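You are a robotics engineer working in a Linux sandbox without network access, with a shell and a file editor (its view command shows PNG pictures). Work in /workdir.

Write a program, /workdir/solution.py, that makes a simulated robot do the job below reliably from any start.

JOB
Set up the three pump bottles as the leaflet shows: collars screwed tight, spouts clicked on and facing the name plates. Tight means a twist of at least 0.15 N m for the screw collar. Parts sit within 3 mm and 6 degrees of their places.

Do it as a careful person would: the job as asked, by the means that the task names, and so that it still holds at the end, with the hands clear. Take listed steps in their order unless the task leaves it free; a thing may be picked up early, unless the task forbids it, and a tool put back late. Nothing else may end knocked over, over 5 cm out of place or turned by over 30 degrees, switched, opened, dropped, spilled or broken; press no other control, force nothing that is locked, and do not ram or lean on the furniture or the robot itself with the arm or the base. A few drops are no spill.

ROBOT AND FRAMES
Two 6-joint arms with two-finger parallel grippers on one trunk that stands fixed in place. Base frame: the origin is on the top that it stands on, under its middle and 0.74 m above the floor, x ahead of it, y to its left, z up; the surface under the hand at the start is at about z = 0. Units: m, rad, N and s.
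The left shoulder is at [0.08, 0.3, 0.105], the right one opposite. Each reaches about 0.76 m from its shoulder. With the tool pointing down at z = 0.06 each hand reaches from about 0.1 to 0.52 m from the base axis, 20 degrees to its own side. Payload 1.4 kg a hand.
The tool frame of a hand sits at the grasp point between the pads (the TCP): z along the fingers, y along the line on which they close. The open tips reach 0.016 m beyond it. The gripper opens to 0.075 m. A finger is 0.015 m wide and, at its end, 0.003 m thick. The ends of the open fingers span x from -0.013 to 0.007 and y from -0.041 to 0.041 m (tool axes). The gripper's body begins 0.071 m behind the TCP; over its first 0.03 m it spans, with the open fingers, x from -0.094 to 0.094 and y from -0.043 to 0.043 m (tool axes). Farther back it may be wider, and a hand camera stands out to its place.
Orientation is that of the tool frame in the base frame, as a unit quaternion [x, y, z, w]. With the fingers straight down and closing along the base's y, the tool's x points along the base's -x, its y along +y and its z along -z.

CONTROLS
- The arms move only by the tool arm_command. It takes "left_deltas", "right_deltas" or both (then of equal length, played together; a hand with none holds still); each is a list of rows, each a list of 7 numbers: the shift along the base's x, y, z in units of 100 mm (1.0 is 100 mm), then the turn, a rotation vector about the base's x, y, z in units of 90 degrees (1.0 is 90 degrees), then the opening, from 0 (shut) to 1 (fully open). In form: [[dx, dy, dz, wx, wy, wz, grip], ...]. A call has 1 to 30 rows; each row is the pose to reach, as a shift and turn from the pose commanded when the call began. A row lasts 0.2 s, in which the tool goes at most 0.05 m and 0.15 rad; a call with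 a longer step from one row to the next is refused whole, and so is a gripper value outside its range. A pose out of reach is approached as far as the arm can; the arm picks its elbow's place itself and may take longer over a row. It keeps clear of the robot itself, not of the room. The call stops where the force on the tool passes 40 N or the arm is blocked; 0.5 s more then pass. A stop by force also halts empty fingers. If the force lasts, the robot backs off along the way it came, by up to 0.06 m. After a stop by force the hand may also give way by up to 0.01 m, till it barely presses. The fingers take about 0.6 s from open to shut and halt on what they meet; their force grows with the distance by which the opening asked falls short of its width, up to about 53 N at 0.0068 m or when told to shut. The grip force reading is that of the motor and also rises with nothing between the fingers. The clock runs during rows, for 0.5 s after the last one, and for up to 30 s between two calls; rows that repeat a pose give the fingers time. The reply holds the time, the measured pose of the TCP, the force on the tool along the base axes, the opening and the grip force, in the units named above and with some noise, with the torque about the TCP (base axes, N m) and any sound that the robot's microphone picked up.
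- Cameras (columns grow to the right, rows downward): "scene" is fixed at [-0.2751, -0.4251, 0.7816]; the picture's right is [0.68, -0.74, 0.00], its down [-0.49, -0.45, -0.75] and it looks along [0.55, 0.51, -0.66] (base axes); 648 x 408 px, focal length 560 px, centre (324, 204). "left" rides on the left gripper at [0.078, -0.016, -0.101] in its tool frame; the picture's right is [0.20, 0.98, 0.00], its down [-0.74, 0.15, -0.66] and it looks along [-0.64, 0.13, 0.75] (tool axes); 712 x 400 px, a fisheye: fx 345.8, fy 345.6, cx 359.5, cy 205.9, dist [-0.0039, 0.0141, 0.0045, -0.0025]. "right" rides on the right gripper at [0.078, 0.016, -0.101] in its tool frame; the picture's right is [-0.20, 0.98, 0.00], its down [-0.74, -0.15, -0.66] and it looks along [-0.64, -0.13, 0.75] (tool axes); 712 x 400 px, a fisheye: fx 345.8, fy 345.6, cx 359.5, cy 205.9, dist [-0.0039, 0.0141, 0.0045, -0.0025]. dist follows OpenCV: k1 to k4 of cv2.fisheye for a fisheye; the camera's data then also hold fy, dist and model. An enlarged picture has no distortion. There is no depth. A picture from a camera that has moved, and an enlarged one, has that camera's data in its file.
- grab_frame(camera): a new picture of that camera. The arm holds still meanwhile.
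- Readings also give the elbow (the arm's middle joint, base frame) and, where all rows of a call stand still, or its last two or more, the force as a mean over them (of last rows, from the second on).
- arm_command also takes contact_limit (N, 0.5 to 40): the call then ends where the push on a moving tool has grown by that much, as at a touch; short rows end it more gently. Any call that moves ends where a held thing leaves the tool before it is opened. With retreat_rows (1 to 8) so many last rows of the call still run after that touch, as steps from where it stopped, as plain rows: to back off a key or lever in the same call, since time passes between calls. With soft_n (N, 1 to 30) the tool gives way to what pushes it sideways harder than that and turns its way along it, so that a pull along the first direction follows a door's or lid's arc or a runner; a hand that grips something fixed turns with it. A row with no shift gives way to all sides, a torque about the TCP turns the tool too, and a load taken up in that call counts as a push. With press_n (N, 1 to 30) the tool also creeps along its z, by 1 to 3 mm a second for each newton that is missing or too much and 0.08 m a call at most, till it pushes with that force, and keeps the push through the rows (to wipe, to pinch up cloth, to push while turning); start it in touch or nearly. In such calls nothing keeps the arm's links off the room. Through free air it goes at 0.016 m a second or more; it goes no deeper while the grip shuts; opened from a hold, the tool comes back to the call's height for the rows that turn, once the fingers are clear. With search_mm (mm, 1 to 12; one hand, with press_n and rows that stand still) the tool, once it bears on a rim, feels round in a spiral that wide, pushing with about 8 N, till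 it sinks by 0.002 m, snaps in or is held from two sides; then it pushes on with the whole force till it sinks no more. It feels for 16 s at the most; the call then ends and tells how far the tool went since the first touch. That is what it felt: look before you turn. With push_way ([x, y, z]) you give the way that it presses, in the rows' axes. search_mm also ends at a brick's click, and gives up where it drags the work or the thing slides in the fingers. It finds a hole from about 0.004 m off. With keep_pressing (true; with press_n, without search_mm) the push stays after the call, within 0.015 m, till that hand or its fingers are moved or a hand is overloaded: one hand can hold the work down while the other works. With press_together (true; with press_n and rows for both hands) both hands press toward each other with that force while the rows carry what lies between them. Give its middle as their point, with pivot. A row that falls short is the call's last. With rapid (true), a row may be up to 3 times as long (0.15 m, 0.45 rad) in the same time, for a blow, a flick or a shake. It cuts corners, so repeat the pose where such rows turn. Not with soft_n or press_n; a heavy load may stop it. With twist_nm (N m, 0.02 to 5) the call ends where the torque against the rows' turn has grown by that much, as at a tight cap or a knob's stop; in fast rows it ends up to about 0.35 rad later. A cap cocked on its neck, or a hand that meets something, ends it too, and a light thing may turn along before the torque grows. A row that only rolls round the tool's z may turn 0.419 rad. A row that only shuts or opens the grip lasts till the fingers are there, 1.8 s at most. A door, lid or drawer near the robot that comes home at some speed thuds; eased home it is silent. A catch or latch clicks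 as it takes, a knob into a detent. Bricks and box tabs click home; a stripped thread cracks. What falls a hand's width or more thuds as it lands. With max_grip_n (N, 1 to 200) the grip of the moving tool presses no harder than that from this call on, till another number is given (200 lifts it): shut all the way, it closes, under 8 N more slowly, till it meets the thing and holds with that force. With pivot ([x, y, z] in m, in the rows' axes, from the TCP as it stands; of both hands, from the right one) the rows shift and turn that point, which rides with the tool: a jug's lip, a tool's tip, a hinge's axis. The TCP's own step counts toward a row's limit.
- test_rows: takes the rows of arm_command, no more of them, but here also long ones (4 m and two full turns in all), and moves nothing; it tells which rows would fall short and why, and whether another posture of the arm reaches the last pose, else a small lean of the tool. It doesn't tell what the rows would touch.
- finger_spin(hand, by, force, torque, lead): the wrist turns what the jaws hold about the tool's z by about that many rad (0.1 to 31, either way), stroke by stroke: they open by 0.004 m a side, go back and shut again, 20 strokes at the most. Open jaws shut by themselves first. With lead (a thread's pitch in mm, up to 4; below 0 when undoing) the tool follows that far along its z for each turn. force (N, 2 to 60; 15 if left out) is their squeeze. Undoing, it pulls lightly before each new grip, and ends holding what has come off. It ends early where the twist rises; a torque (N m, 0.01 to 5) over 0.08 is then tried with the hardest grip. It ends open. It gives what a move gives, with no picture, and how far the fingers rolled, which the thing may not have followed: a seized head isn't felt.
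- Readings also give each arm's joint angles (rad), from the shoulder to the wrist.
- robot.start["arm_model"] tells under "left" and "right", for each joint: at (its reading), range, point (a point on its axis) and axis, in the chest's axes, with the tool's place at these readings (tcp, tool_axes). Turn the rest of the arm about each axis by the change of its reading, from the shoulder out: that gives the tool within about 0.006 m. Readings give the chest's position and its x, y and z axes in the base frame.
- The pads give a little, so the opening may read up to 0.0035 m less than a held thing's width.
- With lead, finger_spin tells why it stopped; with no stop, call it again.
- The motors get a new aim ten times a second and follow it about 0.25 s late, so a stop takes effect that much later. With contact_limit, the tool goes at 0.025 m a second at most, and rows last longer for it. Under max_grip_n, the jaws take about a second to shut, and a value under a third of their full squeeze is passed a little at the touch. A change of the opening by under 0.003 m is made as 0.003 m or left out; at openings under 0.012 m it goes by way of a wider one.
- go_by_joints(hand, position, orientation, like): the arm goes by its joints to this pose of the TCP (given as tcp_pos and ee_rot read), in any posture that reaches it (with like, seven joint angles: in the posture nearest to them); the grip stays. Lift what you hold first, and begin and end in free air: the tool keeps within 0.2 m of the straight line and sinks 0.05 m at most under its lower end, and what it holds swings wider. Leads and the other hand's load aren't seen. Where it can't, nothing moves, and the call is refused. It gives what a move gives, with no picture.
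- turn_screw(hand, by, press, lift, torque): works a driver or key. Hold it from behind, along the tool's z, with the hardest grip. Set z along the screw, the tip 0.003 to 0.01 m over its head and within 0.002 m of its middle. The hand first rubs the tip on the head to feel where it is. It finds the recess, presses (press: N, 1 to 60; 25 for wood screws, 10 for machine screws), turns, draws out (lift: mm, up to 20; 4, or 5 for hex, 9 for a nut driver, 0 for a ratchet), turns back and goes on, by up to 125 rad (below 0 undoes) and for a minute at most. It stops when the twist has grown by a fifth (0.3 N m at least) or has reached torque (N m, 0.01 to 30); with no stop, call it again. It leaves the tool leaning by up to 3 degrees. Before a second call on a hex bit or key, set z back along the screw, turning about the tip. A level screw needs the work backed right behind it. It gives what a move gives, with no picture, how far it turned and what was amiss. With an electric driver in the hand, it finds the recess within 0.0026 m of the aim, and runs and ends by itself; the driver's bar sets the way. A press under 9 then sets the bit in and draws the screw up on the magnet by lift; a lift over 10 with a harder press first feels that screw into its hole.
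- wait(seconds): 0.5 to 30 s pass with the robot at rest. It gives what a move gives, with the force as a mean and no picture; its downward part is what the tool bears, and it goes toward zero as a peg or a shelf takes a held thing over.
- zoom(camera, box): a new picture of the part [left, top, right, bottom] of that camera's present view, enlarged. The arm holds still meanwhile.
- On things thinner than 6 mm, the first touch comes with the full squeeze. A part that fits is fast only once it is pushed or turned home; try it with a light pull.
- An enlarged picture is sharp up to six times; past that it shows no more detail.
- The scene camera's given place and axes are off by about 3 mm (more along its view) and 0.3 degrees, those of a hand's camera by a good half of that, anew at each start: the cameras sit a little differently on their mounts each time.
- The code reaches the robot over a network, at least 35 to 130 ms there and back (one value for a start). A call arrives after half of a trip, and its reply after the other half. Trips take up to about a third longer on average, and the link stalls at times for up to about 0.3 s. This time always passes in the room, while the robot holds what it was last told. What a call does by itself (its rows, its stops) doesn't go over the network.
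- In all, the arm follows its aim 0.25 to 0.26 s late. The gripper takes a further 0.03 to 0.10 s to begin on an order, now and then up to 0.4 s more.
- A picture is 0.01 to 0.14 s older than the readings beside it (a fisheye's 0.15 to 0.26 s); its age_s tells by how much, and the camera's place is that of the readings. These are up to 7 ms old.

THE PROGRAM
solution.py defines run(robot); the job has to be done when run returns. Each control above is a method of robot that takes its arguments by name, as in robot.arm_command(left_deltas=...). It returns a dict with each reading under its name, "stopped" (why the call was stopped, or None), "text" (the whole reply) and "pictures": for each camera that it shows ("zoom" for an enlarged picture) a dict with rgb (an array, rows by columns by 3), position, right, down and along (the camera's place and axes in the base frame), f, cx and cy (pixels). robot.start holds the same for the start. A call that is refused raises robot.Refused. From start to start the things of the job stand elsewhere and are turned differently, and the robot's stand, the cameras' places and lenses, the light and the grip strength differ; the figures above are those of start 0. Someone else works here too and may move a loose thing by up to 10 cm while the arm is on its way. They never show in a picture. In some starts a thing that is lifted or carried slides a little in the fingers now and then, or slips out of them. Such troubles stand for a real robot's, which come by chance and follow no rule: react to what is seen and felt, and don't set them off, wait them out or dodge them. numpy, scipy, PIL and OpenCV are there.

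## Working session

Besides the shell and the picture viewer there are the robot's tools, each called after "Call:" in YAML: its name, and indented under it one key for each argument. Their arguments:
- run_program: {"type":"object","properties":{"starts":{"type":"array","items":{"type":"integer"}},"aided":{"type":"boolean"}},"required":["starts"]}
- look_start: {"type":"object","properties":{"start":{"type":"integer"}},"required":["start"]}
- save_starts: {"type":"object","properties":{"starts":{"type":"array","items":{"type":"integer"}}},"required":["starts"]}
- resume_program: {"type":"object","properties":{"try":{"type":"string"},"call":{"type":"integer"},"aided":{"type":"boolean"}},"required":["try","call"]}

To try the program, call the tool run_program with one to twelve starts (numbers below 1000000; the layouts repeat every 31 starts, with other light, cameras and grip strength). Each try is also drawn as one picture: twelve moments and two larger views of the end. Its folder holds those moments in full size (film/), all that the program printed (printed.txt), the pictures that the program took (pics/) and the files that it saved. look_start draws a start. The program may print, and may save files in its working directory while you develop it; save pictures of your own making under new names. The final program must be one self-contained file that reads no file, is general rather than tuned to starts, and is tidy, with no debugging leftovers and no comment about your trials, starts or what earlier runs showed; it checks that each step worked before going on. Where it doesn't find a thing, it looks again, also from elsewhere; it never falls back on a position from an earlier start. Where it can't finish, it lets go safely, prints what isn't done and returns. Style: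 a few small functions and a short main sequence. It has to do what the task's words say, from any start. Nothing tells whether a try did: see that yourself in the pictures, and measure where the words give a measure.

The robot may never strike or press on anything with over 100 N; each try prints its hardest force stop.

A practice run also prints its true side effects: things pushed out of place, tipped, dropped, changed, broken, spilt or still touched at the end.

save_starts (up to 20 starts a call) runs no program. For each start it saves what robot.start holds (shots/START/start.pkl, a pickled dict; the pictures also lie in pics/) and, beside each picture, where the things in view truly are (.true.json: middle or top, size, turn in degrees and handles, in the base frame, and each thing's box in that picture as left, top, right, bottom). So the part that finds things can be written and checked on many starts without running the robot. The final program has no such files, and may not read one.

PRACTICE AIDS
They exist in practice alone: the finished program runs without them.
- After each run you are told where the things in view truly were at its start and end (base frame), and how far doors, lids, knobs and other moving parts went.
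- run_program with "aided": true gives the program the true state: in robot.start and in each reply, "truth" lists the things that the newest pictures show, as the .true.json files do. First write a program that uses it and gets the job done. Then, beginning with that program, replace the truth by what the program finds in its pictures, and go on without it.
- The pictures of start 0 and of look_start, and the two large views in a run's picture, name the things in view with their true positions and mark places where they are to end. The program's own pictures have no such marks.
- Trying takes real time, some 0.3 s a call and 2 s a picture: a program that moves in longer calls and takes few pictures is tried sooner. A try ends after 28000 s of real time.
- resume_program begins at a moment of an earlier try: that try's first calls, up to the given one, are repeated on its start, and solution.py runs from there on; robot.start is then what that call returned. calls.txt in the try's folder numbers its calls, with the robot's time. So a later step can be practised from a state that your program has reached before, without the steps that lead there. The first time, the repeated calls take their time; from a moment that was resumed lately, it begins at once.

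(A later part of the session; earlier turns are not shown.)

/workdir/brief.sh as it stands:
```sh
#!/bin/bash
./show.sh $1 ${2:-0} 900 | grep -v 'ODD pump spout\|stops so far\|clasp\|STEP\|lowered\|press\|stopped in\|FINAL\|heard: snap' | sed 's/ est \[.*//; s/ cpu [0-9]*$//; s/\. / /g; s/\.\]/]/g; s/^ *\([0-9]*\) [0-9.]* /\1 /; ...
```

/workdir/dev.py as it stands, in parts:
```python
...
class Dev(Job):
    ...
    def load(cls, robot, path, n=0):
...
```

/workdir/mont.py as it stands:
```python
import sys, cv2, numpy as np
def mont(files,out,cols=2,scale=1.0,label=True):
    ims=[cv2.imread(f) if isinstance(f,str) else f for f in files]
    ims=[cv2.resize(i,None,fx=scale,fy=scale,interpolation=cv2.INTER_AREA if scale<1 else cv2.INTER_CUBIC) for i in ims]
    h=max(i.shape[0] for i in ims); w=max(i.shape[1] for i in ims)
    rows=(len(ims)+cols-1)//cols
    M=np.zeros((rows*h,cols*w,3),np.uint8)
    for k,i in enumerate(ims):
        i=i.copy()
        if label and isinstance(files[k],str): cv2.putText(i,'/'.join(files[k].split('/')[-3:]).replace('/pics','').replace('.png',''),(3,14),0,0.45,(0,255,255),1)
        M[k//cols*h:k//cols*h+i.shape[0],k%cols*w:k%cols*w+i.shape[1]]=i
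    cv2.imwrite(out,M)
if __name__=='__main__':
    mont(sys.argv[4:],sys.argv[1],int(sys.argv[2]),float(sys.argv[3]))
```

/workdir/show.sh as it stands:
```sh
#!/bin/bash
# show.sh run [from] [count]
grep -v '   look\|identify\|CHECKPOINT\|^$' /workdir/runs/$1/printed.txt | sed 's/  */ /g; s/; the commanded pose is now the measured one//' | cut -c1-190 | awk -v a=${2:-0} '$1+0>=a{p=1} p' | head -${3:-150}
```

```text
                                                                                                                                                                                                                                                                                                                                                                                                                                                                                                                                                                                                                                                                                                                                                                                                                                                                                                                                                                                                                                                                                                                                                                                                                                                                                                                                                                                                                                                                                                                                                                                                                                                                                                                                                                                                                                                                                                                                                                                                                                                        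                                                                                                                                                                                                                                                                                                                                                                                                                                                                                                                                          -

start 40: the program ran to its end; ended at 1482 s after 783 calls; force stops 0; side effects: none; picture: runs/041_start40/film.png
truly, at the start (base frame, m): blue square bottle middle [0.379, -0.218, 0.052], turned -112.0 degrees; white pump middle [0.395, 0.267, 0.072], turned 78.0 degrees; blue name plate middle [0.319, 0.21, 0.024], turned -102.0 degrees; cream square bottle middle [0.116, -0.123, 0.052], turned 82.0 degrees; white pump middle [0.334, 0.28, 0.072], turned 78.0 degrees; cream name plate middle [0.258, 0.223, 0.024], turned -102.0 degrees; red square bottle middle [0.248, -0.29, 0.052], turned 120.0 degrees; white pump middle [0.273, 0.293, 0.072], turned 78.0 degrees; red name plate middle [0.379, 0.197, 0.024], turned -102.0 degrees; screw collar middle [0.149, 0.218, 0.008], turned -123.0 degrees; pump spout middle [0.186, -0.102, 0.011], turned 25.0 degrees; screw collar middle [0.027, 0.114, 0.008], turned -3.0 degrees; pump spout middle [0.42, 0.093, 0.011], turned 103.0 degrees; screw collar middle [0.125, 0.092, 0.008], turned 69.0 degrees; pump spout middle [0.407, -0.029, 0.011], turned 117.0 degrees; large hair roller middle [0.441, 0.428, 0.031], turned 90.0 degrees
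truly, at the end (base frame, m): blue square bottle middle [0.304, 0.085, 0.06], turned -92.0 degrees; white pump middle [0.304, -0.066, 0.086], turned 33.0 degrees; blue name plate middle [0.253, 0.086, 0.038], turned -90.0 degrees; cream square bottle middle [0.304, 0.01, 0.06], turned 88.0 degrees; white pump middle [0.304, 0.01, 0.086], turned 45.0 degrees; cream name plate middle [0.253, 0.01, 0.038], turned -91.0 degrees; red square bottle middle [0.304, -0.065, 0.06], turned 88.0 degrees; white pump middle [0.304, 0.084, 0.086], turned 53.0 degrees; red name plate middle [0.252, -0.064, 0.038], turned -90.0 degrees; screw collar middle [0.304, -0.065, 0.109], turned -178.0 degrees; pump spout middle [0.29, -0.065, 0.149], turned -91.0 degrees; screw collar middle [0.304, 0.085, 0.109], turned 9.0 degrees; pump spout middle [0.289, 0.084, 0.149], turned -88.0 degrees; screw collar middle [0.304, 0.01, 0.109], turned 65.0 degrees; pump spout middle [0.29, 0.01, 0.149], turned -88.0 degrees; large hair roller middle [0.185, 0.495, 0.031], turned 90.0 degrees
                                                                                                                                                                                                                                                                                                                                                                                                                                                                                                                                                                                                                                                                                                                                                                                                                                                                                                                                                                                                                                                                                                                                                                                                                                                                                                                                                                       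                                                                                                                                                                                                                                                                                                                                                                                                                                                                                                                                                                                                                                                                                                                                                                                                                                                                                                                                                                                                                                                                                                                                                                                                                           -

start 41: the program ran to its end; ended at 1699 s after 975 calls; force stops 0; side effects: none; picture: runs/041_start41/film.png
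truly, at the start (base frame, m): blue square bottle middle [0.461, -0.348, 0.052], turned 152.0 degrees; white pump middle [0.42, 0.16, 0.072], turned 72.0 degrees; blue name plate middle [0.339, 0.11, 0.024], turned -108.0 degrees; cream square bottle middle [0.053, -0.114, 0.052], turned 126.0 degrees; white pump middle [0.361, 0.179, 0.072], turned 72.0 degrees; cream name plate middle [0.28, 0.129, 0.024], turned -108.0 degrees; red square bottle middle [0.31, -0.265, 0.052], turned -45.0 degrees; white pump middle [0.302, 0.198, 0.072], turned 72.0 degrees; red name plate middle [0.398, 0.091, 0.024], turned -108.0 degrees; screw collar middle [0.177, -0.075, 0.008], turned -91.0 degrees; pump spout middle [0.201, -0.26, 0.011], turned -118.0 degrees; screw collar middle [0.227, -0.019, 0.008], turned -98.0 degrees; pump spout middle [0.355, -0.354, 0.011], turned 11.0 degrees; screw collar middle [0.112, 0.059, 0.008], turned -79.0 degrees; pump spout middle [0.447, -0.204, 0.011], turned 6.0 degrees; medium hair roller middle [0.363, 0.261, 0.031], turned 90.0 degrees
truly, at the end (base frame, m): blue square bottle middle [0.354, -0.016, 0.06], turned -90.0 degrees; white pump middle [0.354, -0.165, 0.086], turned 91.0 degrees; blue name plate middle [0.303, -0.015, 0.038], turned -91.0 degrees; cream square bottle middle [0.354, -0.09, 0.06], turned 178.0 degrees; white pump middle [0.354, -0.09, 0.086], turned 41.0 degrees; cream name plate middle [0.303, -0.089, 0.038], turned -90.0 degrees; red square bottle middle [0.354, -0.165, 0.06], turned -2.0 degrees; white pump middle [0.354, -0.016, 0.086], turned 43.0 degrees; red name plate middle [0.304, -0.164, 0.038], turned -90.0 degrees; screw collar middle [0.354, -0.165, 0.109], turned -143.0 degrees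; pump spout middle [0.34, -0.165, 0.149], turned -90.0 degrees; screw collar middle [0.354, -0.09, 0.109], turned -121.0 degrees; pump spout middle [0.34, -0.016, 0.149], turned -90.0 degrees; screw collar middle [0.354, -0.016, 0.109], turned -61.0 degrees; pump spout middle [0.339, -0.089, 0.149], turned -92.0 degrees; toy duck middle [0.21, -0.57, 0.021], turned -60.0 degrees
                                                                                                                                                                                                                                                                                                                                                                                                                                                                                                                                                                                                                                                                                                                                                                                                                                                                                                                                                                                                                                                                                                                                                                                                                                                                                                                                                                                                                                                                                                                                                                                                                                                                                                                                                                                                                                                                                                                                                                                                                                                                                                 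                                                                                                                                                                                                                                                                                                                                                                                                                                                                                                 -

start 42: the program ran to its end; ended at 1532 s after 819 calls; force stops 0; side effects: none; picture: runs/041_start42/film.png
truly, at the start (base frame, m): blue square bottle middle [0.444, -0.386, 0.052], turned 35.0 degrees; white pump middle [0.46, 0.137, 0.072], turned 104.0 degrees; blue name plate middle [0.418, 0.052, 0.024], turned -76.0 degrees; cream square bottle middle [0.291, -0.318, 0.052], turned 149.0 degrees; white pump middle [0.4, 0.122, 0.072], turned 104.0 degrees; cream name plate middle [0.358, 0.037, 0.024], turned -76.0 degrees; red square bottle middle [0.121, -0.133, 0.052], turned -1.0 degrees; white pump middle [0.34, 0.106, 0.072], turned 104.0 degrees; red name plate middle [0.478, 0.067, 0.024], turned -76.0 degrees; screw collar middle [0.182, 0.157, 0.008], turned 5.0 degrees; pump spout middle [0.162, -0.326, 0.011], turned -112.0 degrees; screw collar middle [0.21, -0.019, 0.008], turned 174.0 degrees; pump spout middle [0.365, -0.4, 0.011], turned 26.0 degrees; screw collar middle [0.204, 0.053, 0.008], turned -148.0 degrees; pump spout middle [0.467, -0.191, 0.011], turned -95.0 degrees; small hair roller middle [0.363, 0.278, 0.031], turned 90.0 degrees
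truly, at the end (base frame, m): blue square bottle middle [0.354, -0.065, 0.06], turned 178.0 degrees; white pump middle [0.354, -0.14, 0.086], turned 102.0 degrees; blue name plate middle [0.303, -0.065, 0.038], turned -88.0 degrees; cream square bottle middle [0.354, -0.14, 0.06], turned 178.0 degrees; white pump middle [0.354, -0.065, 0.086], turned 30.0 degrees; cream name plate middle [0.303, -0.139, 0.038], turned -89.0 degrees; red square bottle middle [0.354, -0.215, 0.06], turned -92.0 degrees; white pump middle [0.355, -0.215, 0.086], turned 85.0 degrees; red name plate middle [0.304, -0.214, 0.038], turned -90.0 degrees; screw collar middle [0.354, -0.065, 0.109], turned -19.0 degrees; pump spout middle [0.34, -0.14, 0.149], turned -91.0 degrees; screw collar middle [0.354, -0.215, 0.109], turned 152.0 degrees; pump spout middle [0.34, -0.216, 0.149], turned -89.0 degrees; screw collar middle [0.354, -0.14, 0.109], turned 157.0 degrees; pump spout middle [0.339, -0.065, 0.149], turned -90.0 degrees; toy duck middle [0.21, -0.62, 0.021], turned -60.0 degrees
                                                                                                                                                                                                                                                                                                                                                                                                                                                                                                                                                                                                                                                                                                                                                                                                                                                                                                                                                                                                                                                                                                                                                                                                                                                                                                                                                                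                                                                                                                                                                                                                                                                                                                                                                                                                                                                                                                                                                                                                                                                                                                                                                                                                                                                                                                                                                                                                                                                                                                                                                                                                                  -

start 45: the program ran to its end; ended at 1203 s after 643 calls; force stops 0; side effects: none; picture: runs/041_start45/film.png
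truly, at the start (base frame, m): blue square bottle middle [0.158, 0.169, 0.052], turned -60.0 degrees; white pump middle [0.414, 0.337, 0.072], turned 87.0 degrees; blue name plate middle [0.348, 0.268, 0.024], turned -93.0 degrees; cream square bottle middle [0.19, -0.125, 0.052], turned 135.0 degrees; white pump middle [0.352, 0.34, 0.072], turned 87.0 degrees; cream name plate middle [0.287, 0.271, 0.024], turned -93.0 degrees; red square bottle middle [0.165, 0.051, 0.052], turned -91.0 degrees; white pump middle [0.29, 0.343, 0.072], turned 87.0 degrees; red name plate middle [0.41, 0.265, 0.024], turned -93.0 degrees; screw collar middle [0.231, 0.09, 0.008], turned 113.0 degrees; pump spout middle [0.213, -0.028, 0.011], turned -142.0 degrees; screw collar middle [0.131, -0.043, 0.008], turned 118.0 degrees; pump spout middle [0.336, -0.165, 0.011], turned -67.0 degrees; screw collar middle [0.478, 0.091, 0.008], turned -161.0 degrees; pump spout middle [0.415, -0.112, 0.011], turned -30.0 degrees; drying rack middle [0.35, 0.297, 0.049], turned 87.0 degrees
truly, at the end (base frame, m): blue square bottle middle [0.354, 0.135, 0.06], turned -92.0 degrees; white pump middle [0.354, -0.015, 0.086], turned 12.0 degrees; blue name plate middle [0.304, 0.135, 0.038], turned -90.0 degrees; cream square bottle middle [0.354, 0.06, 0.06], turned 88.0 degrees; white pump middle [0.354, 0.061, 0.086], turned 60.0 degrees; cream name plate middle [0.303, 0.06, 0.038], turned -90.0 degrees; red square bottle middle [0.354, -0.015, 0.06], turned -92.0 degrees; white pump middle [0.354, 0.134, 0.086], turned 59.0 degrees; red name plate middle [0.303, -0.015, 0.038], turned -91.0 degrees; screw collar middle [0.354, 0.135, 0.109], turned 91.0 degrees; pump spout middle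 [0.34, 0.134, 0.149], turned -90.0 degrees; screw collar middle [0.354, 0.06, 0.109], turned 120.0 degrees; pump spout middle [0.34, -0.015, 0.149], turned -90.0 degrees; screw collar middle [0.354, -0.015, 0.109], turned -141.0 degrees; pump spout middle [0.339, 0.061, 0.149], turned -92.0 degrees; large hair roller middle [0.235, 0.545, 0.031], turned 90.0 degrees
                                                                                                                                                                                                                                                                                                                                                                                                                                                                                                                                                                                                                                                                                                                                                                                                                                                                                                                                                                                                                                                                                                                                                                                                                                                                                                                                                                                                                                                                                                                                                                                                                                                                                                                                                                                                                                                                                                                                                                                                                                                                                                              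                                                                                                                                                                                                                                                                                                                                                                                                                                                                                    -

start 49: the program ran to its end; ended at 1263 s after 671 calls; force stops 0; side effects: none; picture: runs/041_start49/film.png
truly, at the start (base frame, m): blue square bottle middle [0.274, -0.288, 0.052], turned -75.0 degrees; white pump middle [0.484, 0.235, 0.072], turned 89.0 degrees; blue name plate middle [0.42, 0.164, 0.024], turned -91.0 degrees; cream square bottle middle [0.412, -0.278, 0.052], turned -74.0 degrees; white pump middle [0.422, 0.236, 0.072], turned 89.0 degrees; cream name plate middle [0.358, 0.165, 0.024], turned -91.0 degrees; red square bottle middle [0.451, -0.065, 0.052], turned 108.0 degrees; white pump middle [0.36, 0.237, 0.072], turned 89.0 degrees; red name plate middle [0.482, 0.163, 0.024], turned -91.0 degrees; screw collar middle [0.163, 0.231, 0.008], turned -170.0 degrees; pump spout middle [0.158, 0.126, 0.011], turned -96.0 degrees; screw collar middle [0.155, 0.067, 0.008], turned 53.0 degrees; pump spout middle [0.242, -0.134, 0.011], turned -72.0 degrees; screw collar middle [0.199, -0.196, 0.008], turned 174.0 degrees; pump spout middle [0.228, -0.012, 0.011], turned 144.0 degrees; medium hair roller middle [0.363, 0.311, 0.031], turned 90.0 degrees
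truly, at the end (base frame, m): blue square bottle middle [0.354, 0.035, 0.06], turned -2.0 degrees; white pump middle [0.353, -0.115, 0.086], turned 45.0 degrees; blue name plate middle [0.303, 0.035, 0.038], turned -91.0 degrees; cream square bottle middle [0.354, -0.04, 0.06], turned -92.0 degrees; cream name plate middle [0.303, -0.039, 0.038], turned -91.0 degrees; red square bottle middle [0.354, -0.115, 0.06], turned 178.0 degrees; white pump middle [0.354, 0.034, 0.086], turned 105.0 degrees; red name plate middle [0.303, -0.115, 0.038], turned -90.0 degrees; screw collar middle [0.354, -0.04, 0.109], turned -177.0 degrees; pump spout middle [0.34, -0.041, 0.149], turned -90.0 degrees; screw collar middle [0.354, 0.035, 0.109], turned 91.0 degrees; pump spout middle [0.339, -0.115, 0.149], turned -90.0 degrees; screw collar middle [0.354, -0.115, 0.109], turned -135.0 degrees; pump spout middle [0.34, 0.034, 0.149], turned -90.0 degrees; large hair roller middle [0.235, 0.445, 0.031], turned 90.0 degrees; toy duck middle [0.21, -0.52, 0.021], turned -60.0 degrees
                                                                                                                                                                                                                                                                                                                                                                                                                                                                                                                                                                                                                                                                                                                                                                                                                                                                                                                                                                                                                                                                                                                                                                                                                                                                                                                                                             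                                                                                                                                                                                                                                                                                                                                                                                                                                                                                                                                                                                                                                                                                                                                                                                                                                                                                                                                                                                                                                                                                                                                                                                                                                     -
```

```bash
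cd /workdir; for r in runs/041_*; do echo == $r $(tail -5 $r/printed.txt | grep END | cut -c1-80); grep 'Trouble\|Giving\|Not done\|set up\|Traceback' $r/printed.txt | cut -c1-150 | uniq -c; done
```

```text
== runs/041_start31 741 1362.8 END cpu 317 real 2611
      1 The three pump bottles are set up.
== runs/041_start32 668 1251.8 END cpu 309 real 2559
      1 Trouble: the collar is not where it was
      1 The three pump bottles are set up.
== runs/041_start33 708 1274.3 END cpu 289 real 2534
      1 The three pump bottles are set up.
== runs/041_start34 708 1325.3 END cpu 288 real 2676
      4 Trouble: the name plate has slipped
      1 Trouble: the name plate leans
      1 The three pump bottles are set up.
== runs/041_start35 706 1315.2 END cpu 304 real 2648
      1 The three pump bottles are set up.
== runs/041_start36 662 1220.6 END cpu 262 real 2336
      1 The three pump bottles are set up.
== runs/041_start39 794 1436.0 END cpu 325 real 2861
      1 Trouble: the name plate leans
      1 The three pump bottles are set up.
== runs/041_start40 783 1481.2 END cpu 387 real 2906
      1 Trouble: the collar is not where it was
      1 The three pump bottles are set up.
== runs/041_start41 975 1698.7 END cpu 401 real 3378
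      2 Trouble: the spout does not go in
      1 The three pump bottles are set up.
== runs/041_start42 819 1531.3 END cpu 397 real 2870
      1 Trouble: the name plate leans
      1 The three pump bottles are set up.
== runs/041_start45 643 1202.3 END cpu 261 real 2383
      1 The three pump bottles are set up.
== runs/041_start49 671 1262.1 END cpu 267 real 2478
      1 The three pump bottles are set up.
```

```bash
cd /workdir && ./brief.sh 041_start34 | grep -v ODD | head -150
```

```text
22 PICK bottle [263 -407 0] right tilt 0
41 lined [0 0] [0.3 0.8 4.4 0.1 0.1 -0.1] | [355 -216 90] foot 37 yaw 0 tilt 1
43 entered [-1 -0.8 -6.6 -1.8 0.2 0.1] | [355 -215 79] foot 25 yaw 0 tilt 2
49 SITS bottle [0.1 -0.1 0.5 0.2 -0.3 -0 ] | [353 -216 60] foot 8 yaw 0 tilt 0
49 PICK bottle [403 -310 -0] right tilt 10
63 lined [0 0] [-0 1.4 3.8 -0.2 0 -0.1] | [354 -63 89] foot 37 yaw -180 tilt 1
65 entered [-1.2 -0.1 -8.9 -1.1 1.5 -0 ] | [355 -64 77] foot 24 yaw -180 tilt 2
71 SITS bottle [-0 0.8 0.1 -0 -0.2 -0.3] | [355 -64 60] foot 8 yaw -180 tilt 0
71 PICK bottle [447 -207 -0] right tilt 0
91 lined [0 0] [0.3 -0.5 3.7 -0 -0.4 -0.2] | [354 -140 89] foot 37 yaw 0 tilt 1
93 entered [-1.1 -1.6 -7.9 -1.1 1.2 -0.1] | [354 -139 78] foot 24 yaw 0 tilt 2
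98 SITS bottle [-0.8 -0.1 1 0.3 -0.4 -0.6] | [353 -140 60] foot 8 yaw 0 tilt 0
98 PICK pump [325 95 10] right tilt 30
118 lined [0 0] [1.3 0.8 4.1 0.1 -0.2 -0 ] | [355 -215 178] foot 115 yaw 74 tilt 0
120 entered [1.4 1.1 -7.7 -1.1 1.9 -0.1] | [358 -215 166] foot 103 yaw 74 tilt 2
127 SITS pump [-1.3 0.1 0.5 -0 0.2 0 ] | [354 -214 86] foot 24 yaw 74 tilt 0
127 PICK pump [387 101 10] right tilt 36
146 lined [0 0] [-0.5 -0.6 3.3 -0 0.5 -1.3] | [352 -139 178] foot 115 yaw 28 tilt 1
148 entered [-0.2 -0.5 -5.9 -1.8 0.3 -1.5] | [353 -138 168] foot 106 yaw 28 tilt 1
158 SITS pump [-0.1 -0.8 -0 -0.3 0 0 ] | [352 -140 86] foot 24 yaw 30 tilt 0
158 PICK pump [448 105 10] left tilt 36
180 lined [0 0] [0.3 1.2 2.9 0.1 -0 0.6] | [355 -61 178] foot 116 yaw 76 tilt 0
183 entered [1.8 0.6 -9 0.9 1.1 0.9] | [357 -63 166] foot 104 yaw 76 tilt 1
190 SITS pump [-0 -0.9 -0.5 -0.1 0.2 -0 ] | [354 -63 86] foot 24 yaw 75 tilt 0
190 PICK collar [159 -7 -0] right tilt 10
205 lined [0 0] [0.5 -0.2 5.4 -0.1 -0 -0.2] | [354 -215 147] foot 138 yaw 82 tilt 1
207 entered [0.1 0.7 -9.1 -3.1 -0.8 0.3] | [356 -214 132] foot 123 yaw 82 tilt 2
212 lined [0 0] [-0 -0.9 4.8 -0.4 -0.2 0.9] | [354 -215 127] foot 118 yaw 82 tilt 1
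214 entered [0.6 -0.7 -6.1 -2.6 -0.2 0.7] | [354 -215 116] foot 108 yaw 82 tilt 1
217 SITS collar [0.1 -1.5 0.5 0.4 -0.1 -0.1] | [354 -215 115] foot 107 yaw 83 tilt 0
227 stroke r 170 False Tz [0.1] left 550 gap 5.5 grip 52 | [354 -215 115] foot 107 yaw 83 tilt 0
233 stroke r 170 False Tz [0.14] left 380 gap 4.1 grip 52 | [354 -215 113] foot 105 yaw -87 tilt 0
239 stroke r 170 False Tz [0.09] left 210 gap 2.7 grip 52 | [354 -215 112] foot 104 yaw 103 tilt 0
245 stroke r 170 False Tz [0.13] left 40 gap 1.2 grip 52 | [354 -215 111] foot 102 yaw -68 tilt 0
260 stroke r 170 True Tz [0.13 0.08 0.07 0.15 0.09 0.18 0.23 0.41] left -10 gap 0.9 grip 52 | [354 -215 109] foot 101 yaw 122 tilt 0
262 PICK collar [227 -8 -0] right tilt 10
282 lined [0 0] [0.6 -0.6 5.3 -0.1 0.5 0.2] | [352 -140 147] foot 138 yaw -54 tilt 1
284 entered [1.3 0.4 -7.5 -2.1 1.4 0.2] | [354 -140 134] foot 125 yaw -54 tilt 1
287 lined [0 0] [0.3 -0.3 5.5 -0.3 -0.1 0.8] | [352 -140 128] foot 119 yaw -55 tilt 1
289 entered [0.1 -0.1 -5.2 -2.4 0.8 0.9] | [353 -140 117] foot 108 yaw -55 tilt 1
292 SITS collar [0.4 0.5 -0.1 -0.3 -0.1 -0.1] | [353 -140 115] foot 107 yaw -60 tilt 0
302 stroke r 160 False Tz [0.1] left 560 gap 4.7 grip 52 | [353 -140 115] foot 107 yaw -60 tilt 0
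312 stroke r 160 False Tz [0.11] left 400 gap 3.9 grip 52 | [353 -140 113] foot 105 yaw 140 tilt 0
318 stroke r 160 False Tz [0.11] left 240 gap 2.7 grip 52 | [353 -140 112] foot 104 yaw -20 tilt 0
328 stroke r 160 False Tz [0.1] left 80 gap 1.6 grip 52 | [354 -140 111] foot 103 yaw 179 tilt 0
341 stroke r 160 True Tz [0.15 0.12 0.15 0.1 0.09 0.21 0.34 0.45] left -9 gap 0.9 grip 51 | [354 -140 109] foot 101 yaw 19 tilt 0
343 PICK collar [255 82 -0] right tilt 15
357 lined [0 0] [0.2 0.5 5.2 -0 -0 0.1] | [354 -63 146] foot 137 yaw 26 tilt 1
359 entered [0.6 1.3 -6.7 -1.6 0.7 0.1] | [355 -62 134] foot 125 yaw 26 tilt 2
364 lined [0 0] [-0 -0.2 5.3 0.4 0.4 -1.7] | [354 -63 128] foot 119 yaw 24 tilt 1
366 entered [0.5 -0.5 -5.9 -2 1 -2.7] | [355 -64 116] foot 107 yaw 23 tilt 2
369 SITS collar [0.4 -1.1 -0.6 -0.1 -0.1 -0.3] | [354 -64 115] foot 107 yaw 23 tilt 0
386 stroke r 130 False Tz [0.11] left 590 gap 5.1 grip 52 | [354 -64 115] foot 107 yaw 23 tilt 0
392 stroke r 130 False Tz [0.11] left 460 gap 4.2 grip 52 | [354 -65 114] foot 105 yaw -107 tilt 0
400 stroke r 130 False Tz [0.11] left 330 gap 3.2 grip 52 | [354 -65 113] foot 104 yaw 122 tilt 0
408 stroke r 130 False Tz [0.09] left 200 gap 2.4 grip 52 | [354 -65 112] foot 103 yaw -8 tilt 0
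420 stroke r 130 False Tz [0.14] left 70 gap 1.4 grip 51 | [354 -65 110] foot 102 yaw -138 tilt 0
435 stroke r 130 True Tz [0.14 0.15 0.13 0.1 0.19 0.26 0.4 ] left -8 gap 0.7 grip 52 | [354 -65 109] foot 101 yaw 92 tilt 0
437 PICK spout [147 -175 0] right tilt 20
451 lined [0 0] [0.8 0.6 4.5 0.2 -0 -0.3] | [339 -216 163] foot 151 yaw -91 tilt 1
453 entered [-0.9 0 -8.5 0.7 -2.3 -0.2] | [341 -215 151] foot 139 yaw -90 tilt 1
461 SITS spout [-0.7 0.2 -0.1 0.1 -0.3 -0.2] | [340 -215 149] foot 138 yaw -90 tilt 0
461 PICK spout [212 -198 0] right tilt 20
477 lined [0 0] [-0 0.1 4.6 0.3 0.1 0.7] | [338 -140 164] foot 151 yaw -90 tilt 2
479 entered [-0.9 -0.4 -7.9 1.4 -2.1 0.9] | [340 -140 151] foot 140 yaw -90 tilt 1
486 SITS spout [-1 -0.4 -0.4 0.1 -0.6 0.4] | [339 -140 149] foot 138 yaw -90 tilt 0
486 PICK spout [82 113 -0] left tilt 30
509 lined [0 0] [0.2 -0.8 4 -0.2 -0.1 -0.2] | [338 -63 163] foot 152 yaw -90 tilt 1
511 entered [-1.3 1.4 -9.1 -1.3 -1 -0.3] | [340 -66 151] foot 139 yaw -90 tilt 1
518 SITS spout [-0 0.6 -0.3 0.1 -0.3 -0.1] | [339 -65 149] foot 138 yaw -90 tilt 0
518 PICK name plate [330 25 8] right tilt 47
540 lined [0 0] [0.1 0.8 3 -0 0.5 -2 ] | [303 -140 52] foot 36 yaw -90 tilt 2
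542 entered [-0.1 -0.4 -5.7 -1.1 1.7 -2.1] | [303 -141 44] foot 28 yaw -90 tilt 4
550 SITS name plate [-0.5 0.1 0.2 -0.2 -0 1.3] | [303 -140 38] foot 22 yaw -89 tilt 0
554 LEAN 0.3 [0.3 0.5 -0 0 -1 1.3] | [303 -140 38] foot 22 yaw -89 tilt 0
554 PICK name plate [453 33 8] right tilt 47
Trouble: the name plate has slipped
572 RECOVER ['run:1621', 'insist:1711', 'install:1512', 'carry:1339']
575 SLID name plate [0.1 0.1 -0.2 4.3 -0 -0.3] | [348 -203 209] foot 201 yaw -85 tilt 85
579 SLID name plate [-1.8 -0.2 7 -6.8 3.9 -1.4] | [341 -212 156] foot 144 yaw -90 tilt 64
582 entered [52.2 -4.6 90.1 1 -18.5 -1.9] | [377 -216 153] foot 139 yaw -78 tilt 52
Trouble: the name plate has slipped
582 RECOVER ['insist:1572', 'move:1408', 'enter:1356', 'line_up:1348']
Trouble: the name plate has slipped
585 RECOVER ['run:1621', 'insist:1711', 'install:1512', 'carry:1330']
588 SLID name plate [-0 -0.1 -0.9 7.2 -0.3 2.2] | [378 -215 240] foot 226 yaw -77 tilt 52
594 entered [-1.6 1.3 3.8 0.2 0.1 0.9] | [365 -223 62] foot 56 yaw -66 tilt 72
Trouble: the name plate has slipped
594 RECOVER ['insist:1572', 'move:1408', 'enter:1356', 'line_up:1348']
605 SLID name plate [8.3 1.3 0.2 -0.3 -0.3 1.3] | [368 -225 63] foot 56 yaw -67 tilt 72
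611 lined [0 0] [1.4 0.1 3.5 -1.2 1.1 0.3] | [360 -227 64] foot 57 yaw -66 tilt 73
613 entered [-0.8 1.1 -6 -1 3.5 0.6] | [359 -228 53] foot 47 yaw -66 tilt 75
618 SITS name plate [3.3 -0.4 -10.1 0.6 -6.6 2.2] | [362 -228 36] foot 34 yaw -67 tilt 90
622 LEAN 0.0 [-0 0 0 0 0 0] | [362 -228 36] foot 34 yaw -67 tilt 90
622 PICK name plate [393 30 7] right tilt 47
636 SLID name plate [3 0.2 0.5 -0.6 -0 -2 ] | [390 32 68] foot 52 yaw -86 tilt 0
647 lined [0 0] [0.7 1 4 0.4 0.1 1.3] | [314 -84 54] foot 38 yaw -70 tilt 8
650 entered [-0.5 0.9 -6.3 -0.4 1.4 1.1] | [313 -84 45] foot 28 yaw -70 tilt 6
660 SITS name plate [-1.1 -0.5 -0.6 0.1 -0.1 -0.9] | [315 -85 38] foot 22 yaw -70 tilt 7
664 LEAN 3.2 [0.3 -0.5 0.2 0 -6.4 0.1] | [315 -85 38] foot 22 yaw -70 tilt 7
Trouble: the name plate leans
664 RECOVER ['<module>:75', 'run:1770', 'assemble:1585', 'insist:1572']
664 PICK name plate [316 -86 23] right tilt 47
680 lined [0 0] [0.3 0.3 4 1.2 0.3 -1.4] | [315 -84 54] foot 37 yaw -73 tilt 1
686 SLID name plate [1.4 0 -0.2 -0.6 -0.8 -4 ] | [315 -83 56] foot 40 yaw -70 tilt 1
688 lined [0 0] [0.7 -0 3.3 -1.5 -0.5 -1.8] | [314 -84 54] foot 37 yaw -69 tilt 1
691 entered [1.5 0.4 -6 -1.9 0.5 -2 ] | [316 -83 44] foot 28 yaw -69 tilt 2
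703 SITS name plate [-0.1 -0.3 -0.2 -0.2 -0.2 1.1] | [316 -84 38] foot 22 yaw -68 tilt 0
707 LEAN 0.1 [-0.3 0.1 -0 0 0.3 1.7] | [316 -84 38] foot 22 yaw -68 tilt 0
The three pump bottles are set up.
708 END cpu 288 real 2676
- -
```

```bash
cd /workdir && awk '$1+0>=554{p=1} $1+0>=623{exit} p' runs/041_start34/printed.txt | sed 's/  */ /g' | cut -c1-170 | grep -v 'ODD pump spout'; cat mm.py
```

```text
 554 look s z tr96 bo94 bo100 pu76 co78 co74 sp86 na96
 554 1068.2 LEAN 0.3 [ 0.3 0.5 -0. 0. -1. 1.3] | TRUE [ 303. -140. 38.] foot 22 yaw -89 tilt 0 est [ 303. -142.]
 554 1068.2 CHECKPOINT 554
 554 1068.2 STEP install
 554 1068.2 PICK name plate [453. 33. 8.] right tilt 47 cpu 228
 556 look r w [ 0.2 -0.1 -0.6 0.2 -0.2 -0.1] tr88 fi98 fi88 tr81 ~tr90 tr81 ra96 bo84 na80 ~na80 na80
 557 look r z [ 0. -0.1 0. -0.1 0. 0. ] fi99 fi99 ra84 na96
 559 look r w [-0.2 0.1 -0.4 -0.2 0.2 -0. ] tr76 fi96 fi90 tr38 ~tr94 tr94 ra71 ~ra72 ra71 na100 na100
 561 look r w [ 0.1 -0.1 -0. -0. -0. 0. ] tr86 fi96 fi88 tr97 ra75 ~ra91 ra91 na20! na26 ~na91 na91
 563 look r w [ 0.6 0.4 -0.1 0.1 -0. -0. ] tr62 fi96 fi89 tr98 ra71 ~ra72 ra71 bo69 na20! na77 ~na77 na77
 566 1088.9 clasp [-2.6 -0.2 -1.7 -2. -1.8 1.1] w 43.2
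 568 look r z [ 0.1 -0. 0.1 0. 0. -0. ] fi96 fi88 ra48? na61 ~na81 na61
 570 look r w [ 0.7 0.4 -0.6 -0. -0. -0.1] tr29? fi98 fi87 bo29? pu51 pu51 co5? co17! sp26! sp10! sp31! na46!
 571 look s w tr94 ra69 ~ra95 ra95 bo88 bo91 bo21? pu84 pu62 co89 co72 co26? sp77 sp59 sp82 na87 na96 na33?
 572 look r z [ 0.2 -0.1 -0.2 -0. -0. 0. ] fi98 fi86 bo16? pu60 pu51 co11? co12! sp8! sp19! na46! ~na43! na46!
Trouble: the name plate has slipped
 572 1096.7 RECOVER ['run:1621', 'insist:1711', 'install:1512', 'carry:1339']
 ODD white pump [ 362. -209. 89.] foot 26 yaw 74 tilt 8 off 12
 ODD red name plate [ 347. -204. 168.] foot 160 yaw -85 tilt 85 off 2
 ODD screw collar [ 363. -208. 112.] foot 101 yaw 78 tilt 8 off 14
 575 1103.7 SLID name plate [ 0.1 0.1 -0.2 4.3 -0. -0.3] | TRUE [ 348. -203. 209.] foot 201 yaw -85 tilt 85 est [ 351. -205.]
 575 look r z [-1.2 -0.5 -0. 0. -0. 0. ] fi99 fi87 pu23? sp38! sp66 na60 ~na60 na60
 577 look r w [ 1. -0.2 0.8 0.1 0. -0. ] tr43? fi98 fi85 bo27? pu69 pu63 co34! co23? co32? sp10! sp10! sp38! na8!
 578 look s w tr48 ~tr93 tr93 ra97 bo97 bo88 bo47? pu74 pu69 pu57 co90 co89 co45! sp64 sp37! sp79 na87 na96 na45?
 579 1107.8 SLID name plate [-1.8 -0.2 7. -6.8 3.9 -1.4] | TRUE [ 341. -212. 156.] foot 144 yaw -90 tilt 64 est [ 338. -214.]
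 579 look r z [ 0. -0.1 -0.1 0. -0. -0. ] fi97 fi85 bo33? bo38? pu74 co10! co15? sp41! sp21! na28 ~na65 na65
 581 look s z tr3? bo10? bo75 bo4? pu6? co29! co36? co7! sp27! sp13! na15!
 582 look r z [-0.5 0.2 -0.2 -0. -0. 0. ] fi96 fi86 bo11? pu56 pu19? co13! co31! sp0! sp8? na21! ~na36! na21!
 582 1115.2 entered [ 52.2 -4.6 90.1 1. -18.5 -1.9] | TRUE [ 377. -216. 153.] foot 139 yaw -78 tilt 52 est [ 374. -219.]
Trouble: the name plate has slipped
 582 1115.2 RECOVER ['insist:1572', 'move:1408', 'enter:1356', 'line_up:1348']
 ODD cream square bottle [ 389. -137. 60.] foot 8 yaw 18 tilt 0 off 19
 ODD white pump [ 389. -138. 86.] foot 24 yaw 46 tilt 0 off 20
 ODD cream name plate [ 340. -154. 38.] foot 22 yaw -70 tilt 0 off 23
 ODD red square bottle [ 418. -206. 63.] foot 8 yaw 20 tilt 6 off 40
 ODD white pump [ 421. -204. 88.] foot 25 yaw 93 tilt 6 off 43
 ODD red name plate [ 377. -216. 153.] foot 139 yaw -78 tilt 52 off 4
 ODD screw collar [ 389. -137. 109.] foot 100 yaw -49 tilt 0 off 19
 ODD screw collar [ 422. -203. 111.] foot 101 yaw 98 tilt 6 off 45
 ODD bottle caddy [ 376. -142. 17.] foot 0 yaw -70 tilt 0 off 20
 585 look r z [ 0. 0. -0. -0. 0. -0.] fi96 fi84 pu30? sp18! sp43? na47! ~na44! na47!
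Trouble: the name plate has slipped
 585 1120.6 RECOVER ['run:1621', 'insist:1711', 'install:1512', 'carry:1330']
 ODD cream square bottle [ 389. -137. 60.] foot 8 yaw 18 tilt 0 off 19
 ODD white pump [ 389. -138. 86.] foot 24 yaw 46 tilt 0 off 20
 ODD cream name plate [ 340. -154. 38.] foot 22 yaw -70 tilt 0 off 23
 ODD red square bottle [ 418. -206. 63.] foot 8 yaw 20 tilt 6 off 40
 ODD white pump [ 421. -204. 88.] foot 25 yaw 93 tilt 6 off 43
 ODD red name plate [ 377. -215. 197.] foot 183 yaw -77 tilt 52 off 4
 ODD screw collar [ 389. -137. 109.] foot 100 yaw -49 tilt 0 off 19
 ODD screw collar [ 422. -203. 111.] foot 101 yaw 98 tilt 6 off 45
 ODD bottle caddy [ 376. -142. 17.] foot 0 yaw -70 tilt 0 off 20
 588 1125.2 SLID name plate [-0. -0.1 -0.9 7.2 -0.3 2.2] | TRUE [ 378. -215. 240.] foot 226 yaw -77 tilt 52 est [ 379. -218.]
 588 look r z [ 0. 0. -0. 0. -0. -0.] fi96 fi84 na64 ~na50 na64
 590 look r w [-0.5 -0.2 0.1 0. 0.1 0.1] tr35 fi97 fi84 tr26 ~tr91 tr91 ra95 bo71 bo90 bo16? pu53 pu63 co79 co69 co34! sp73 sp19! na87 na89 na49!
 591 look r z [ 0.1 -0.1 -0.1 0. 0.1 0. ] fi98 fi84 tr97 bo77 bo22? pu47? co84 co36! sp15! na83 na50 ~na78 na50
 593 look s z tr95 bo100 bo100 bo0? pu7? pu66 pu45? co85 co85 co8! sp88 sp75 na92 na69
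 594 look r z [-0.2 0.4 -0.3 0. 0. 0.1] fi98 fi84 tr98 bo94 bo32? pu7? co40? co53 sp6! na100 na46! ~na64! na46!
 594 1135.0 entered [-1.6 1.3 3.8 0.2 0.1 0.9] | TRUE [ 365. -223. 62.] foot 56 yaw -66 tilt 72 est [ 364. -226.]
Trouble: the name plate has slipped
 594 1135.0 RECOVER ['insist:1572', 'move:1408', 'enter:1356', 'line_up:1348']
 ODD white pump [ 421. -204. 88.] foot 25 yaw 93 tilt 6 off 9
 ODD red name plate [ 365. -223. 62.] foot 56 yaw -66 tilt 72 off 4
 ODD screw collar [ 422. -203. 111.] foot 101 yaw 98 tilt 6 off 11
 596 look r z [-0.4 0.1 -0.5 0.1 -0. -0. ] fi97 fi83 tr96 bo84 bo95 bo50 pu10? pu78 co96 co0? sp25! sp52 na93 na56 ~na68 na56
 598 look r w [-0.5 -0.4 0.2 0.1 0. 0.1] tr61 fi98 fi83 tr95 ra100 bo70 bo90 bo8? pu31? pu7? pu79 co63 co72 co54 sp70 sp11! sp0? na91 na48!
 599 look r z [ 0.1 -0. -0. -0. 0. 0. ] fi97 fi84 tr94 bo86 bo0? pu34? pu13? co73 co36! sp7! sp0? na100 na55 ~na82 na55
 601 look s z tr92 bo100 bo88 bo4? pu10? pu65 pu55 co89 co84 co8! sp84 sp78 na96 na50
 602 look r z [ 0.5 0.8 0.1 -0.1 0.1 -0. ] fi97 fi82 tr93 bo77 bo5? pu10? pu0? co61 co59 sp9! na100 na61 ~na61 na61
 605 1151.4 SLID name plate [ 8.3 1.3 0.2 -0.3 -0.3 1.3] | TRUE [ 368. -225. 63.] foot 56 yaw -67 tilt 72 est [ 374. -223.]
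 605 look r z [ 0.1 -0.4 -0.2 -0. 0. 0. ] fi98 fi84 tr95 bo71 bo4? pu10? co69 co57 sp8! na100 na54 ~na81 na81
 610 look r z [-0.2 0.6 -0.1 -0. 0. 0. ] fi96 fi88 tr97 bo80 bo21? pu24? co59 co51 sp12! na100 na57 ~na78 na57
 611 1161.6 lined [0. 0.] [ 1.4 0.1 3.5 -1.2 1.1 0.3] | TRUE [ 360. -227. 64.] foot 57 yaw -66 tilt 73 est [ 367. -226.]
 613 look r z [ 0.3 -0.4 -0.1 0. 0. 0. ] fi96 fi92 tr98 bo56 bo32? pu0? co50 co55 sp5? na100 na82 ~na68 na82
 613 1163.8 entered [-0.8 1.1 -6. -1. 3.5 0.6] | TRUE [ 359. -228. 53.] foot 47 yaw -66 tilt 75 est [ 366. -225.]
 615 look r z [-0.4 -0.2 0.1 -0. 0. 0.1] fi96 fi88 tr99 bo73 bo7? pu19? co31? co34! sp18? na100 na83 ~na80 na83
 615 1167.0 lowered [ 2. 0.5 1.6 -0.4 -0.1 0.2] lag [-0.5 -1. 1.1 -1.4 -0.7 0.5] F [5. 3. 2.] w 43.3
 618 look r w [-0.2 0. -0.3 0.1 0. 0. ] tr61 fi98 fi89 tr95 ra98 bo67 bo86 bo35! pu52 pu43? pu69 co76 co90 co62 sp70 sp24! sp3? na89 na16 ~na87 na87
 618 1171.5 SITS name plate [ 3.3 -0.4 -10.1 0.6 -6.6 2.2] | TRUE [ 362. -228. 36.] foot 34 yaw -67 tilt 90 est [ 367. -227.]
 620 look s z tr76 bo100 bo87 bo0? pu11? pu74 pu55 co85 co80 co8! sp85 sp19? sp75 na96 na25!
 622 look s z tr79 bo100 bo87 bo0? pu11? pu74 pu45? co84 co85 co9! sp85 sp19? sp77 na96 na25!
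 622 1182.2 LEAN 0.0 [-0. 0. 0. 0. 0. 0.] | TRUE [ 362. -228. 36.] foot 34 yaw -67 tilt 90 est [ 366. -227.]
 622 1182.2 CHECKPOINT 622
 622 1182.2 STEP install
 622 1182.2 PICK name plate [393. 30. 7.] right tilt 47 cpu 257
import cv2, numpy as np, sys
run, h, cols = sys.argv[1], int(sys.argv[2]), int(sys.argv[3])
ims=[cv2.imread(f'/workdir/runs/{run}/o{int(n):04d}.jpg') for n in sys.argv[4:]]
ims=[cv2.putText(cv2.resize(i,None,fx=h/i.shape[0],fy=h/i.shape[0],interpolation=cv2.INTER_CUBIC),n,(5,20),0,.6,(0,255,255),2) for i,n in zip(ims,sys.argv[4:]) if i is not None]
rows=[np.hstack(ims[k:k+cols]) for k in range(0,len(ims),cols)]
W=max(r.shape[1] for r in rows)
cv2.imwrite('/tmp/a.png',np.vstack([np.pad(r,((0,0),(0,W-r.shape[1]),(0,0))) for r in rows]))
```

```bash
cd /workdir && python3 mm.py 041_start34 400 3 557 563 568 570 571 572 && python3 - <<'E'
import pickle, numpy as np
np.set_printoptions(precision=1, suppress=True, linewidth=200)
log=pickle.load(open('/workdir/runs/041_start34/log.pkl','rb'))
for n,name,k,r in log:
    if 563<=n<=582 and name=='arm_command':
        t=[t for t in r.get('truth',[]) if t['name']=='red name plate']
        print(n,len(k.get('right_deltas',[])),np.array(r['right_tcp_pos'])*1e3,'F',np.array(r['right_ft_force']),'w',round(r['right_grip_width']*1e3,1),r['right_gripper_force'],[(np.array(x['centre'])*1e3,x['tilt']) for x in t])
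    elif 563<=n<=582:
        t=[t for t in r.get('truth',[]) if t['name']=='red name plate']
        print(n,name,k.get('camera'),[(np.array(x['centre'])*1e3,x['tilt']) for x in t])
E
```

```text
563 grab_frame right [(array([453.,  37.,  24.]), 0)]
564 5 [436.1  42.   55.1] F [-7.  -6.1 -1.8] w 53.8 0.2 [(array([453.,  37.,  24.]), 0)]
565 4 [436.1  41.9  55. ] F [-6.5 -5.7 -0.7] w 53.8 0.0 [(array([453.,  37.,  24.]), 0)]
566 1 [438.   42.4  57.6] F [-4.2 -2.   1.5] w 43.2 30.4 [(array([454.,  37.,  25.]), 4)]
567 9 [437.9  41.8 103.4] F [-1.1 -0.7 -4.3] w 43.2 29.9 [(array([453.,  37.,  69.]), 4)]
568 zoom right [(array([453.,  37.,  69.]), 4)]
569 19 [ 331.2 -200.3  181. ] F [-11.2  -6.5  12.8] w 43.1 26.3 [(array([ 346., -205.,  167.]), 85)]
570 grab_frame right [(array([ 346., -205.,  167.]), 85)]
571 grab_frame scene [(array([ 347., -205.,  167.]), 85)]
572 zoom right [(array([ 347., -204.,  168.]), 85)]
573 4 [ 333.1 -199.9  187.8] F [-1.3 -2.4  2.8] w 43.1 27.0 [(array([ 347., -204.,  168.]), 85)]
574 9 [ 336.  -201.2  231.1] F [-2.3  0.8 -5.7] w 43.1 26.8 [(array([ 348., -203.,  209.]), 85)]
575 zoom right [(array([ 348., -203.,  209.]), 85)]
576 12 [ 326.9 -204.7  165.8] F [-12.1  -7.1  11.9] w 43.3 27.9 [(array([ 341., -212.,  156.]), 64)]
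577 grab_frame right [(array([ 341., -212.,  156.]), 64)]
578 grab_frame scene [(array([ 341., -212.,  156.]), 64)]
579 zoom right [(array([ 341., -212.,  156.]), 64)]
580 19 [ 361.7 -213.9  165.3] F [-12.6  -2.   15.3] w 43.3 28.3 [(array([ 376., -216.,  153.]), 52)]
581 zoom scene [(array([ 377., -216.,  153.]), 52)]
582 zoom right [(array([ 377., -216.,  153.]), 52)]
```

View /tmp/a.png

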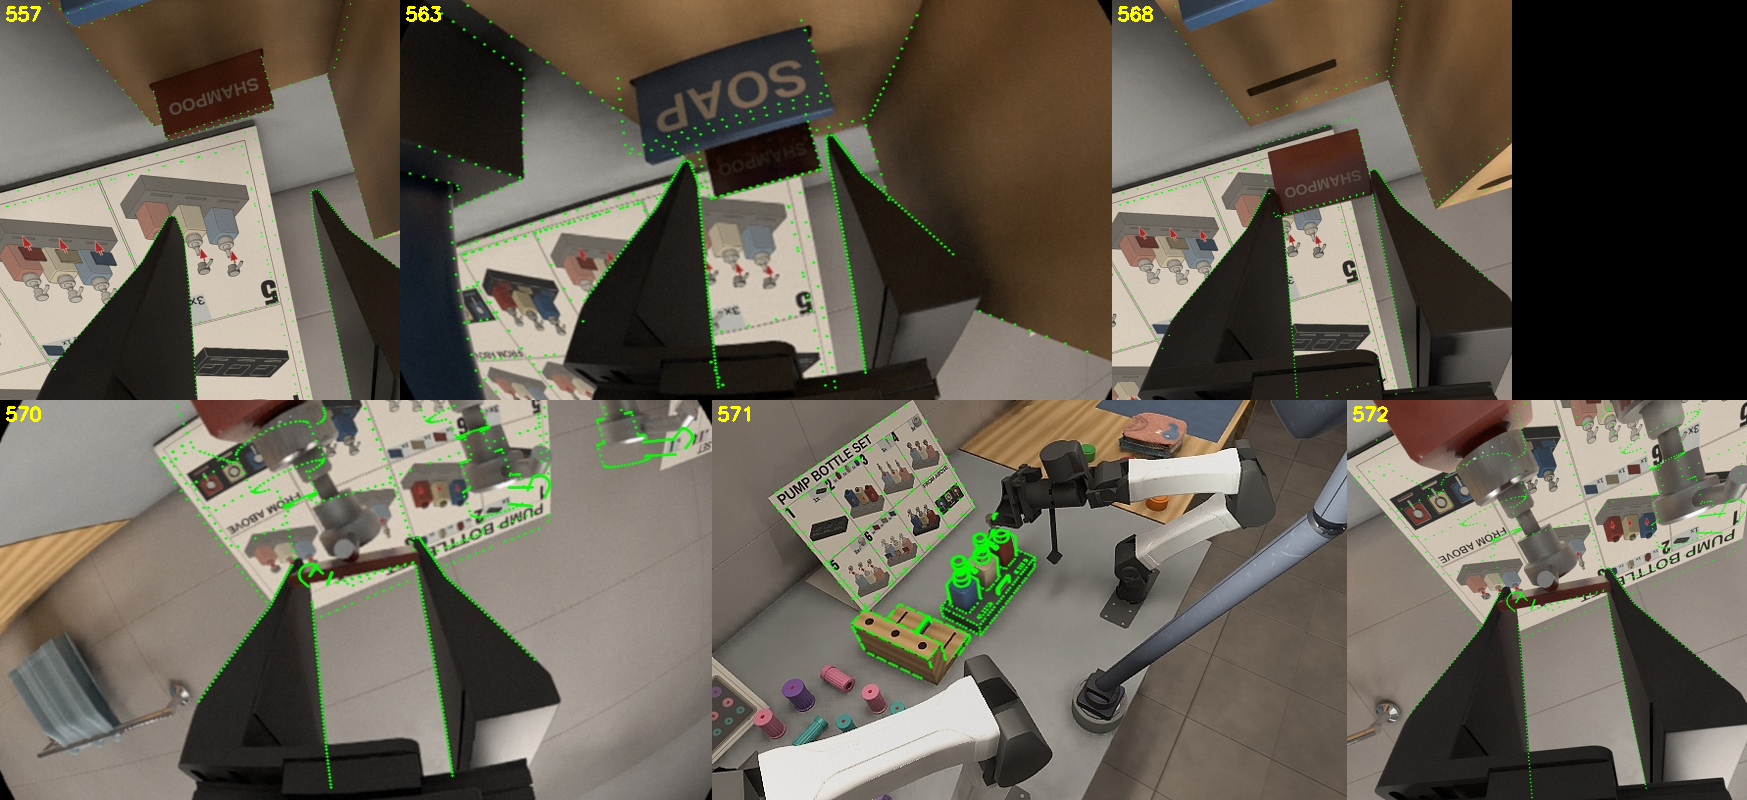

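```bash
cd /workdir && cat lib.py replay.py
```

```text
import pickle,sys,time,json,glob,os
from mont import mont
PARTS=os.environ.get('PARTS','a_geometry b_shapes c_belief d_vision e_arm f_world g_motion h_task i_job').split()
for n in PARTS: exec(compile(open(f'/workdir/src/{n}.py').read(),f'/workdir/src/{n}.py','exec'))
np.set_printoptions(precision=2,suppress=True,linewidth=170)
def start(s): return pickle.load(open(f'/workdir/shots/{s}/start.pkl','rb'))
def truth(s):
    th={}
    for f in sorted(glob.glob(f'/workdir/shots/{s}/pics/*.true.json')):
        for t in json.load(open(f))['things']: th[(t['name'],tuple(t['centre']))]=t
    return list(th.values())
def dots(I,uv,col=(0,255,0),scale=1):
    for u in (uv+.5)*scale-.5: cv2.circle(I,tuple(int(x) for x in (u*8).round().clip(-1e5,1e5)),7,col,-1,cv2.LINE_AA,3)
"""replay of a run's log: from replay import *; w = replayed('029_start0', 67)"""
import pickle, glob, json, os, sys
from lib import *
exec(compile(open('/workdir/dev.py').read(), '/workdir/dev.py', 'exec'))
def watchdog(s=0): pass
from PIL import Image
class Tape:
    Refused = RuntimeError
    def __init__(s, run, n):
        d = f'/workdir/runs/{run}'; s.L = {e[0]: e for e in pickle.load(open(d + '/log.pkl', 'rb'))}; s.n = n
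        pics = [f for f in sorted(glob.glob(d + '/pics/*.png'), key=lambda f: int(os.path.basename(f).split('_')[0])) if not os.path.basename(f).startswith('000')]
        calls = [k for k, e in s.L.items() if e[1] in ('zoom', 'grab_frame')]
        s.pics = dict(zip(calls[::-1], pics[::-1])); s.start = None
    def picture(s, n):
        f = s.pics[n]; d = json.load(open(f[:-3] + 'json')); d['rgb'] = np.array(Image.open(f).convert('RGB')); return d
    def __getattr__(s, name):
        def call(**k):
            s.n += 1; _, was, k0, r = s.L[s.n]; assert was == name, (s.n, was, name)
            r = dict(r, text='')
            if name in ('zoom', 'grab_frame'): r['pictures'] = {'zoom' if name == 'zoom' else k['camera']: s.picture(s.n)}
            return r
        return call
def replayed(run, n, ck=None):
    os.makedirs('/tmp/rp', exist_ok=True); os.chdir('/tmp/rp')
    return Dev.load(Tape(run, n), f'/workdir/runs/{run}/ck_{ck or n}.pkl', n)
```

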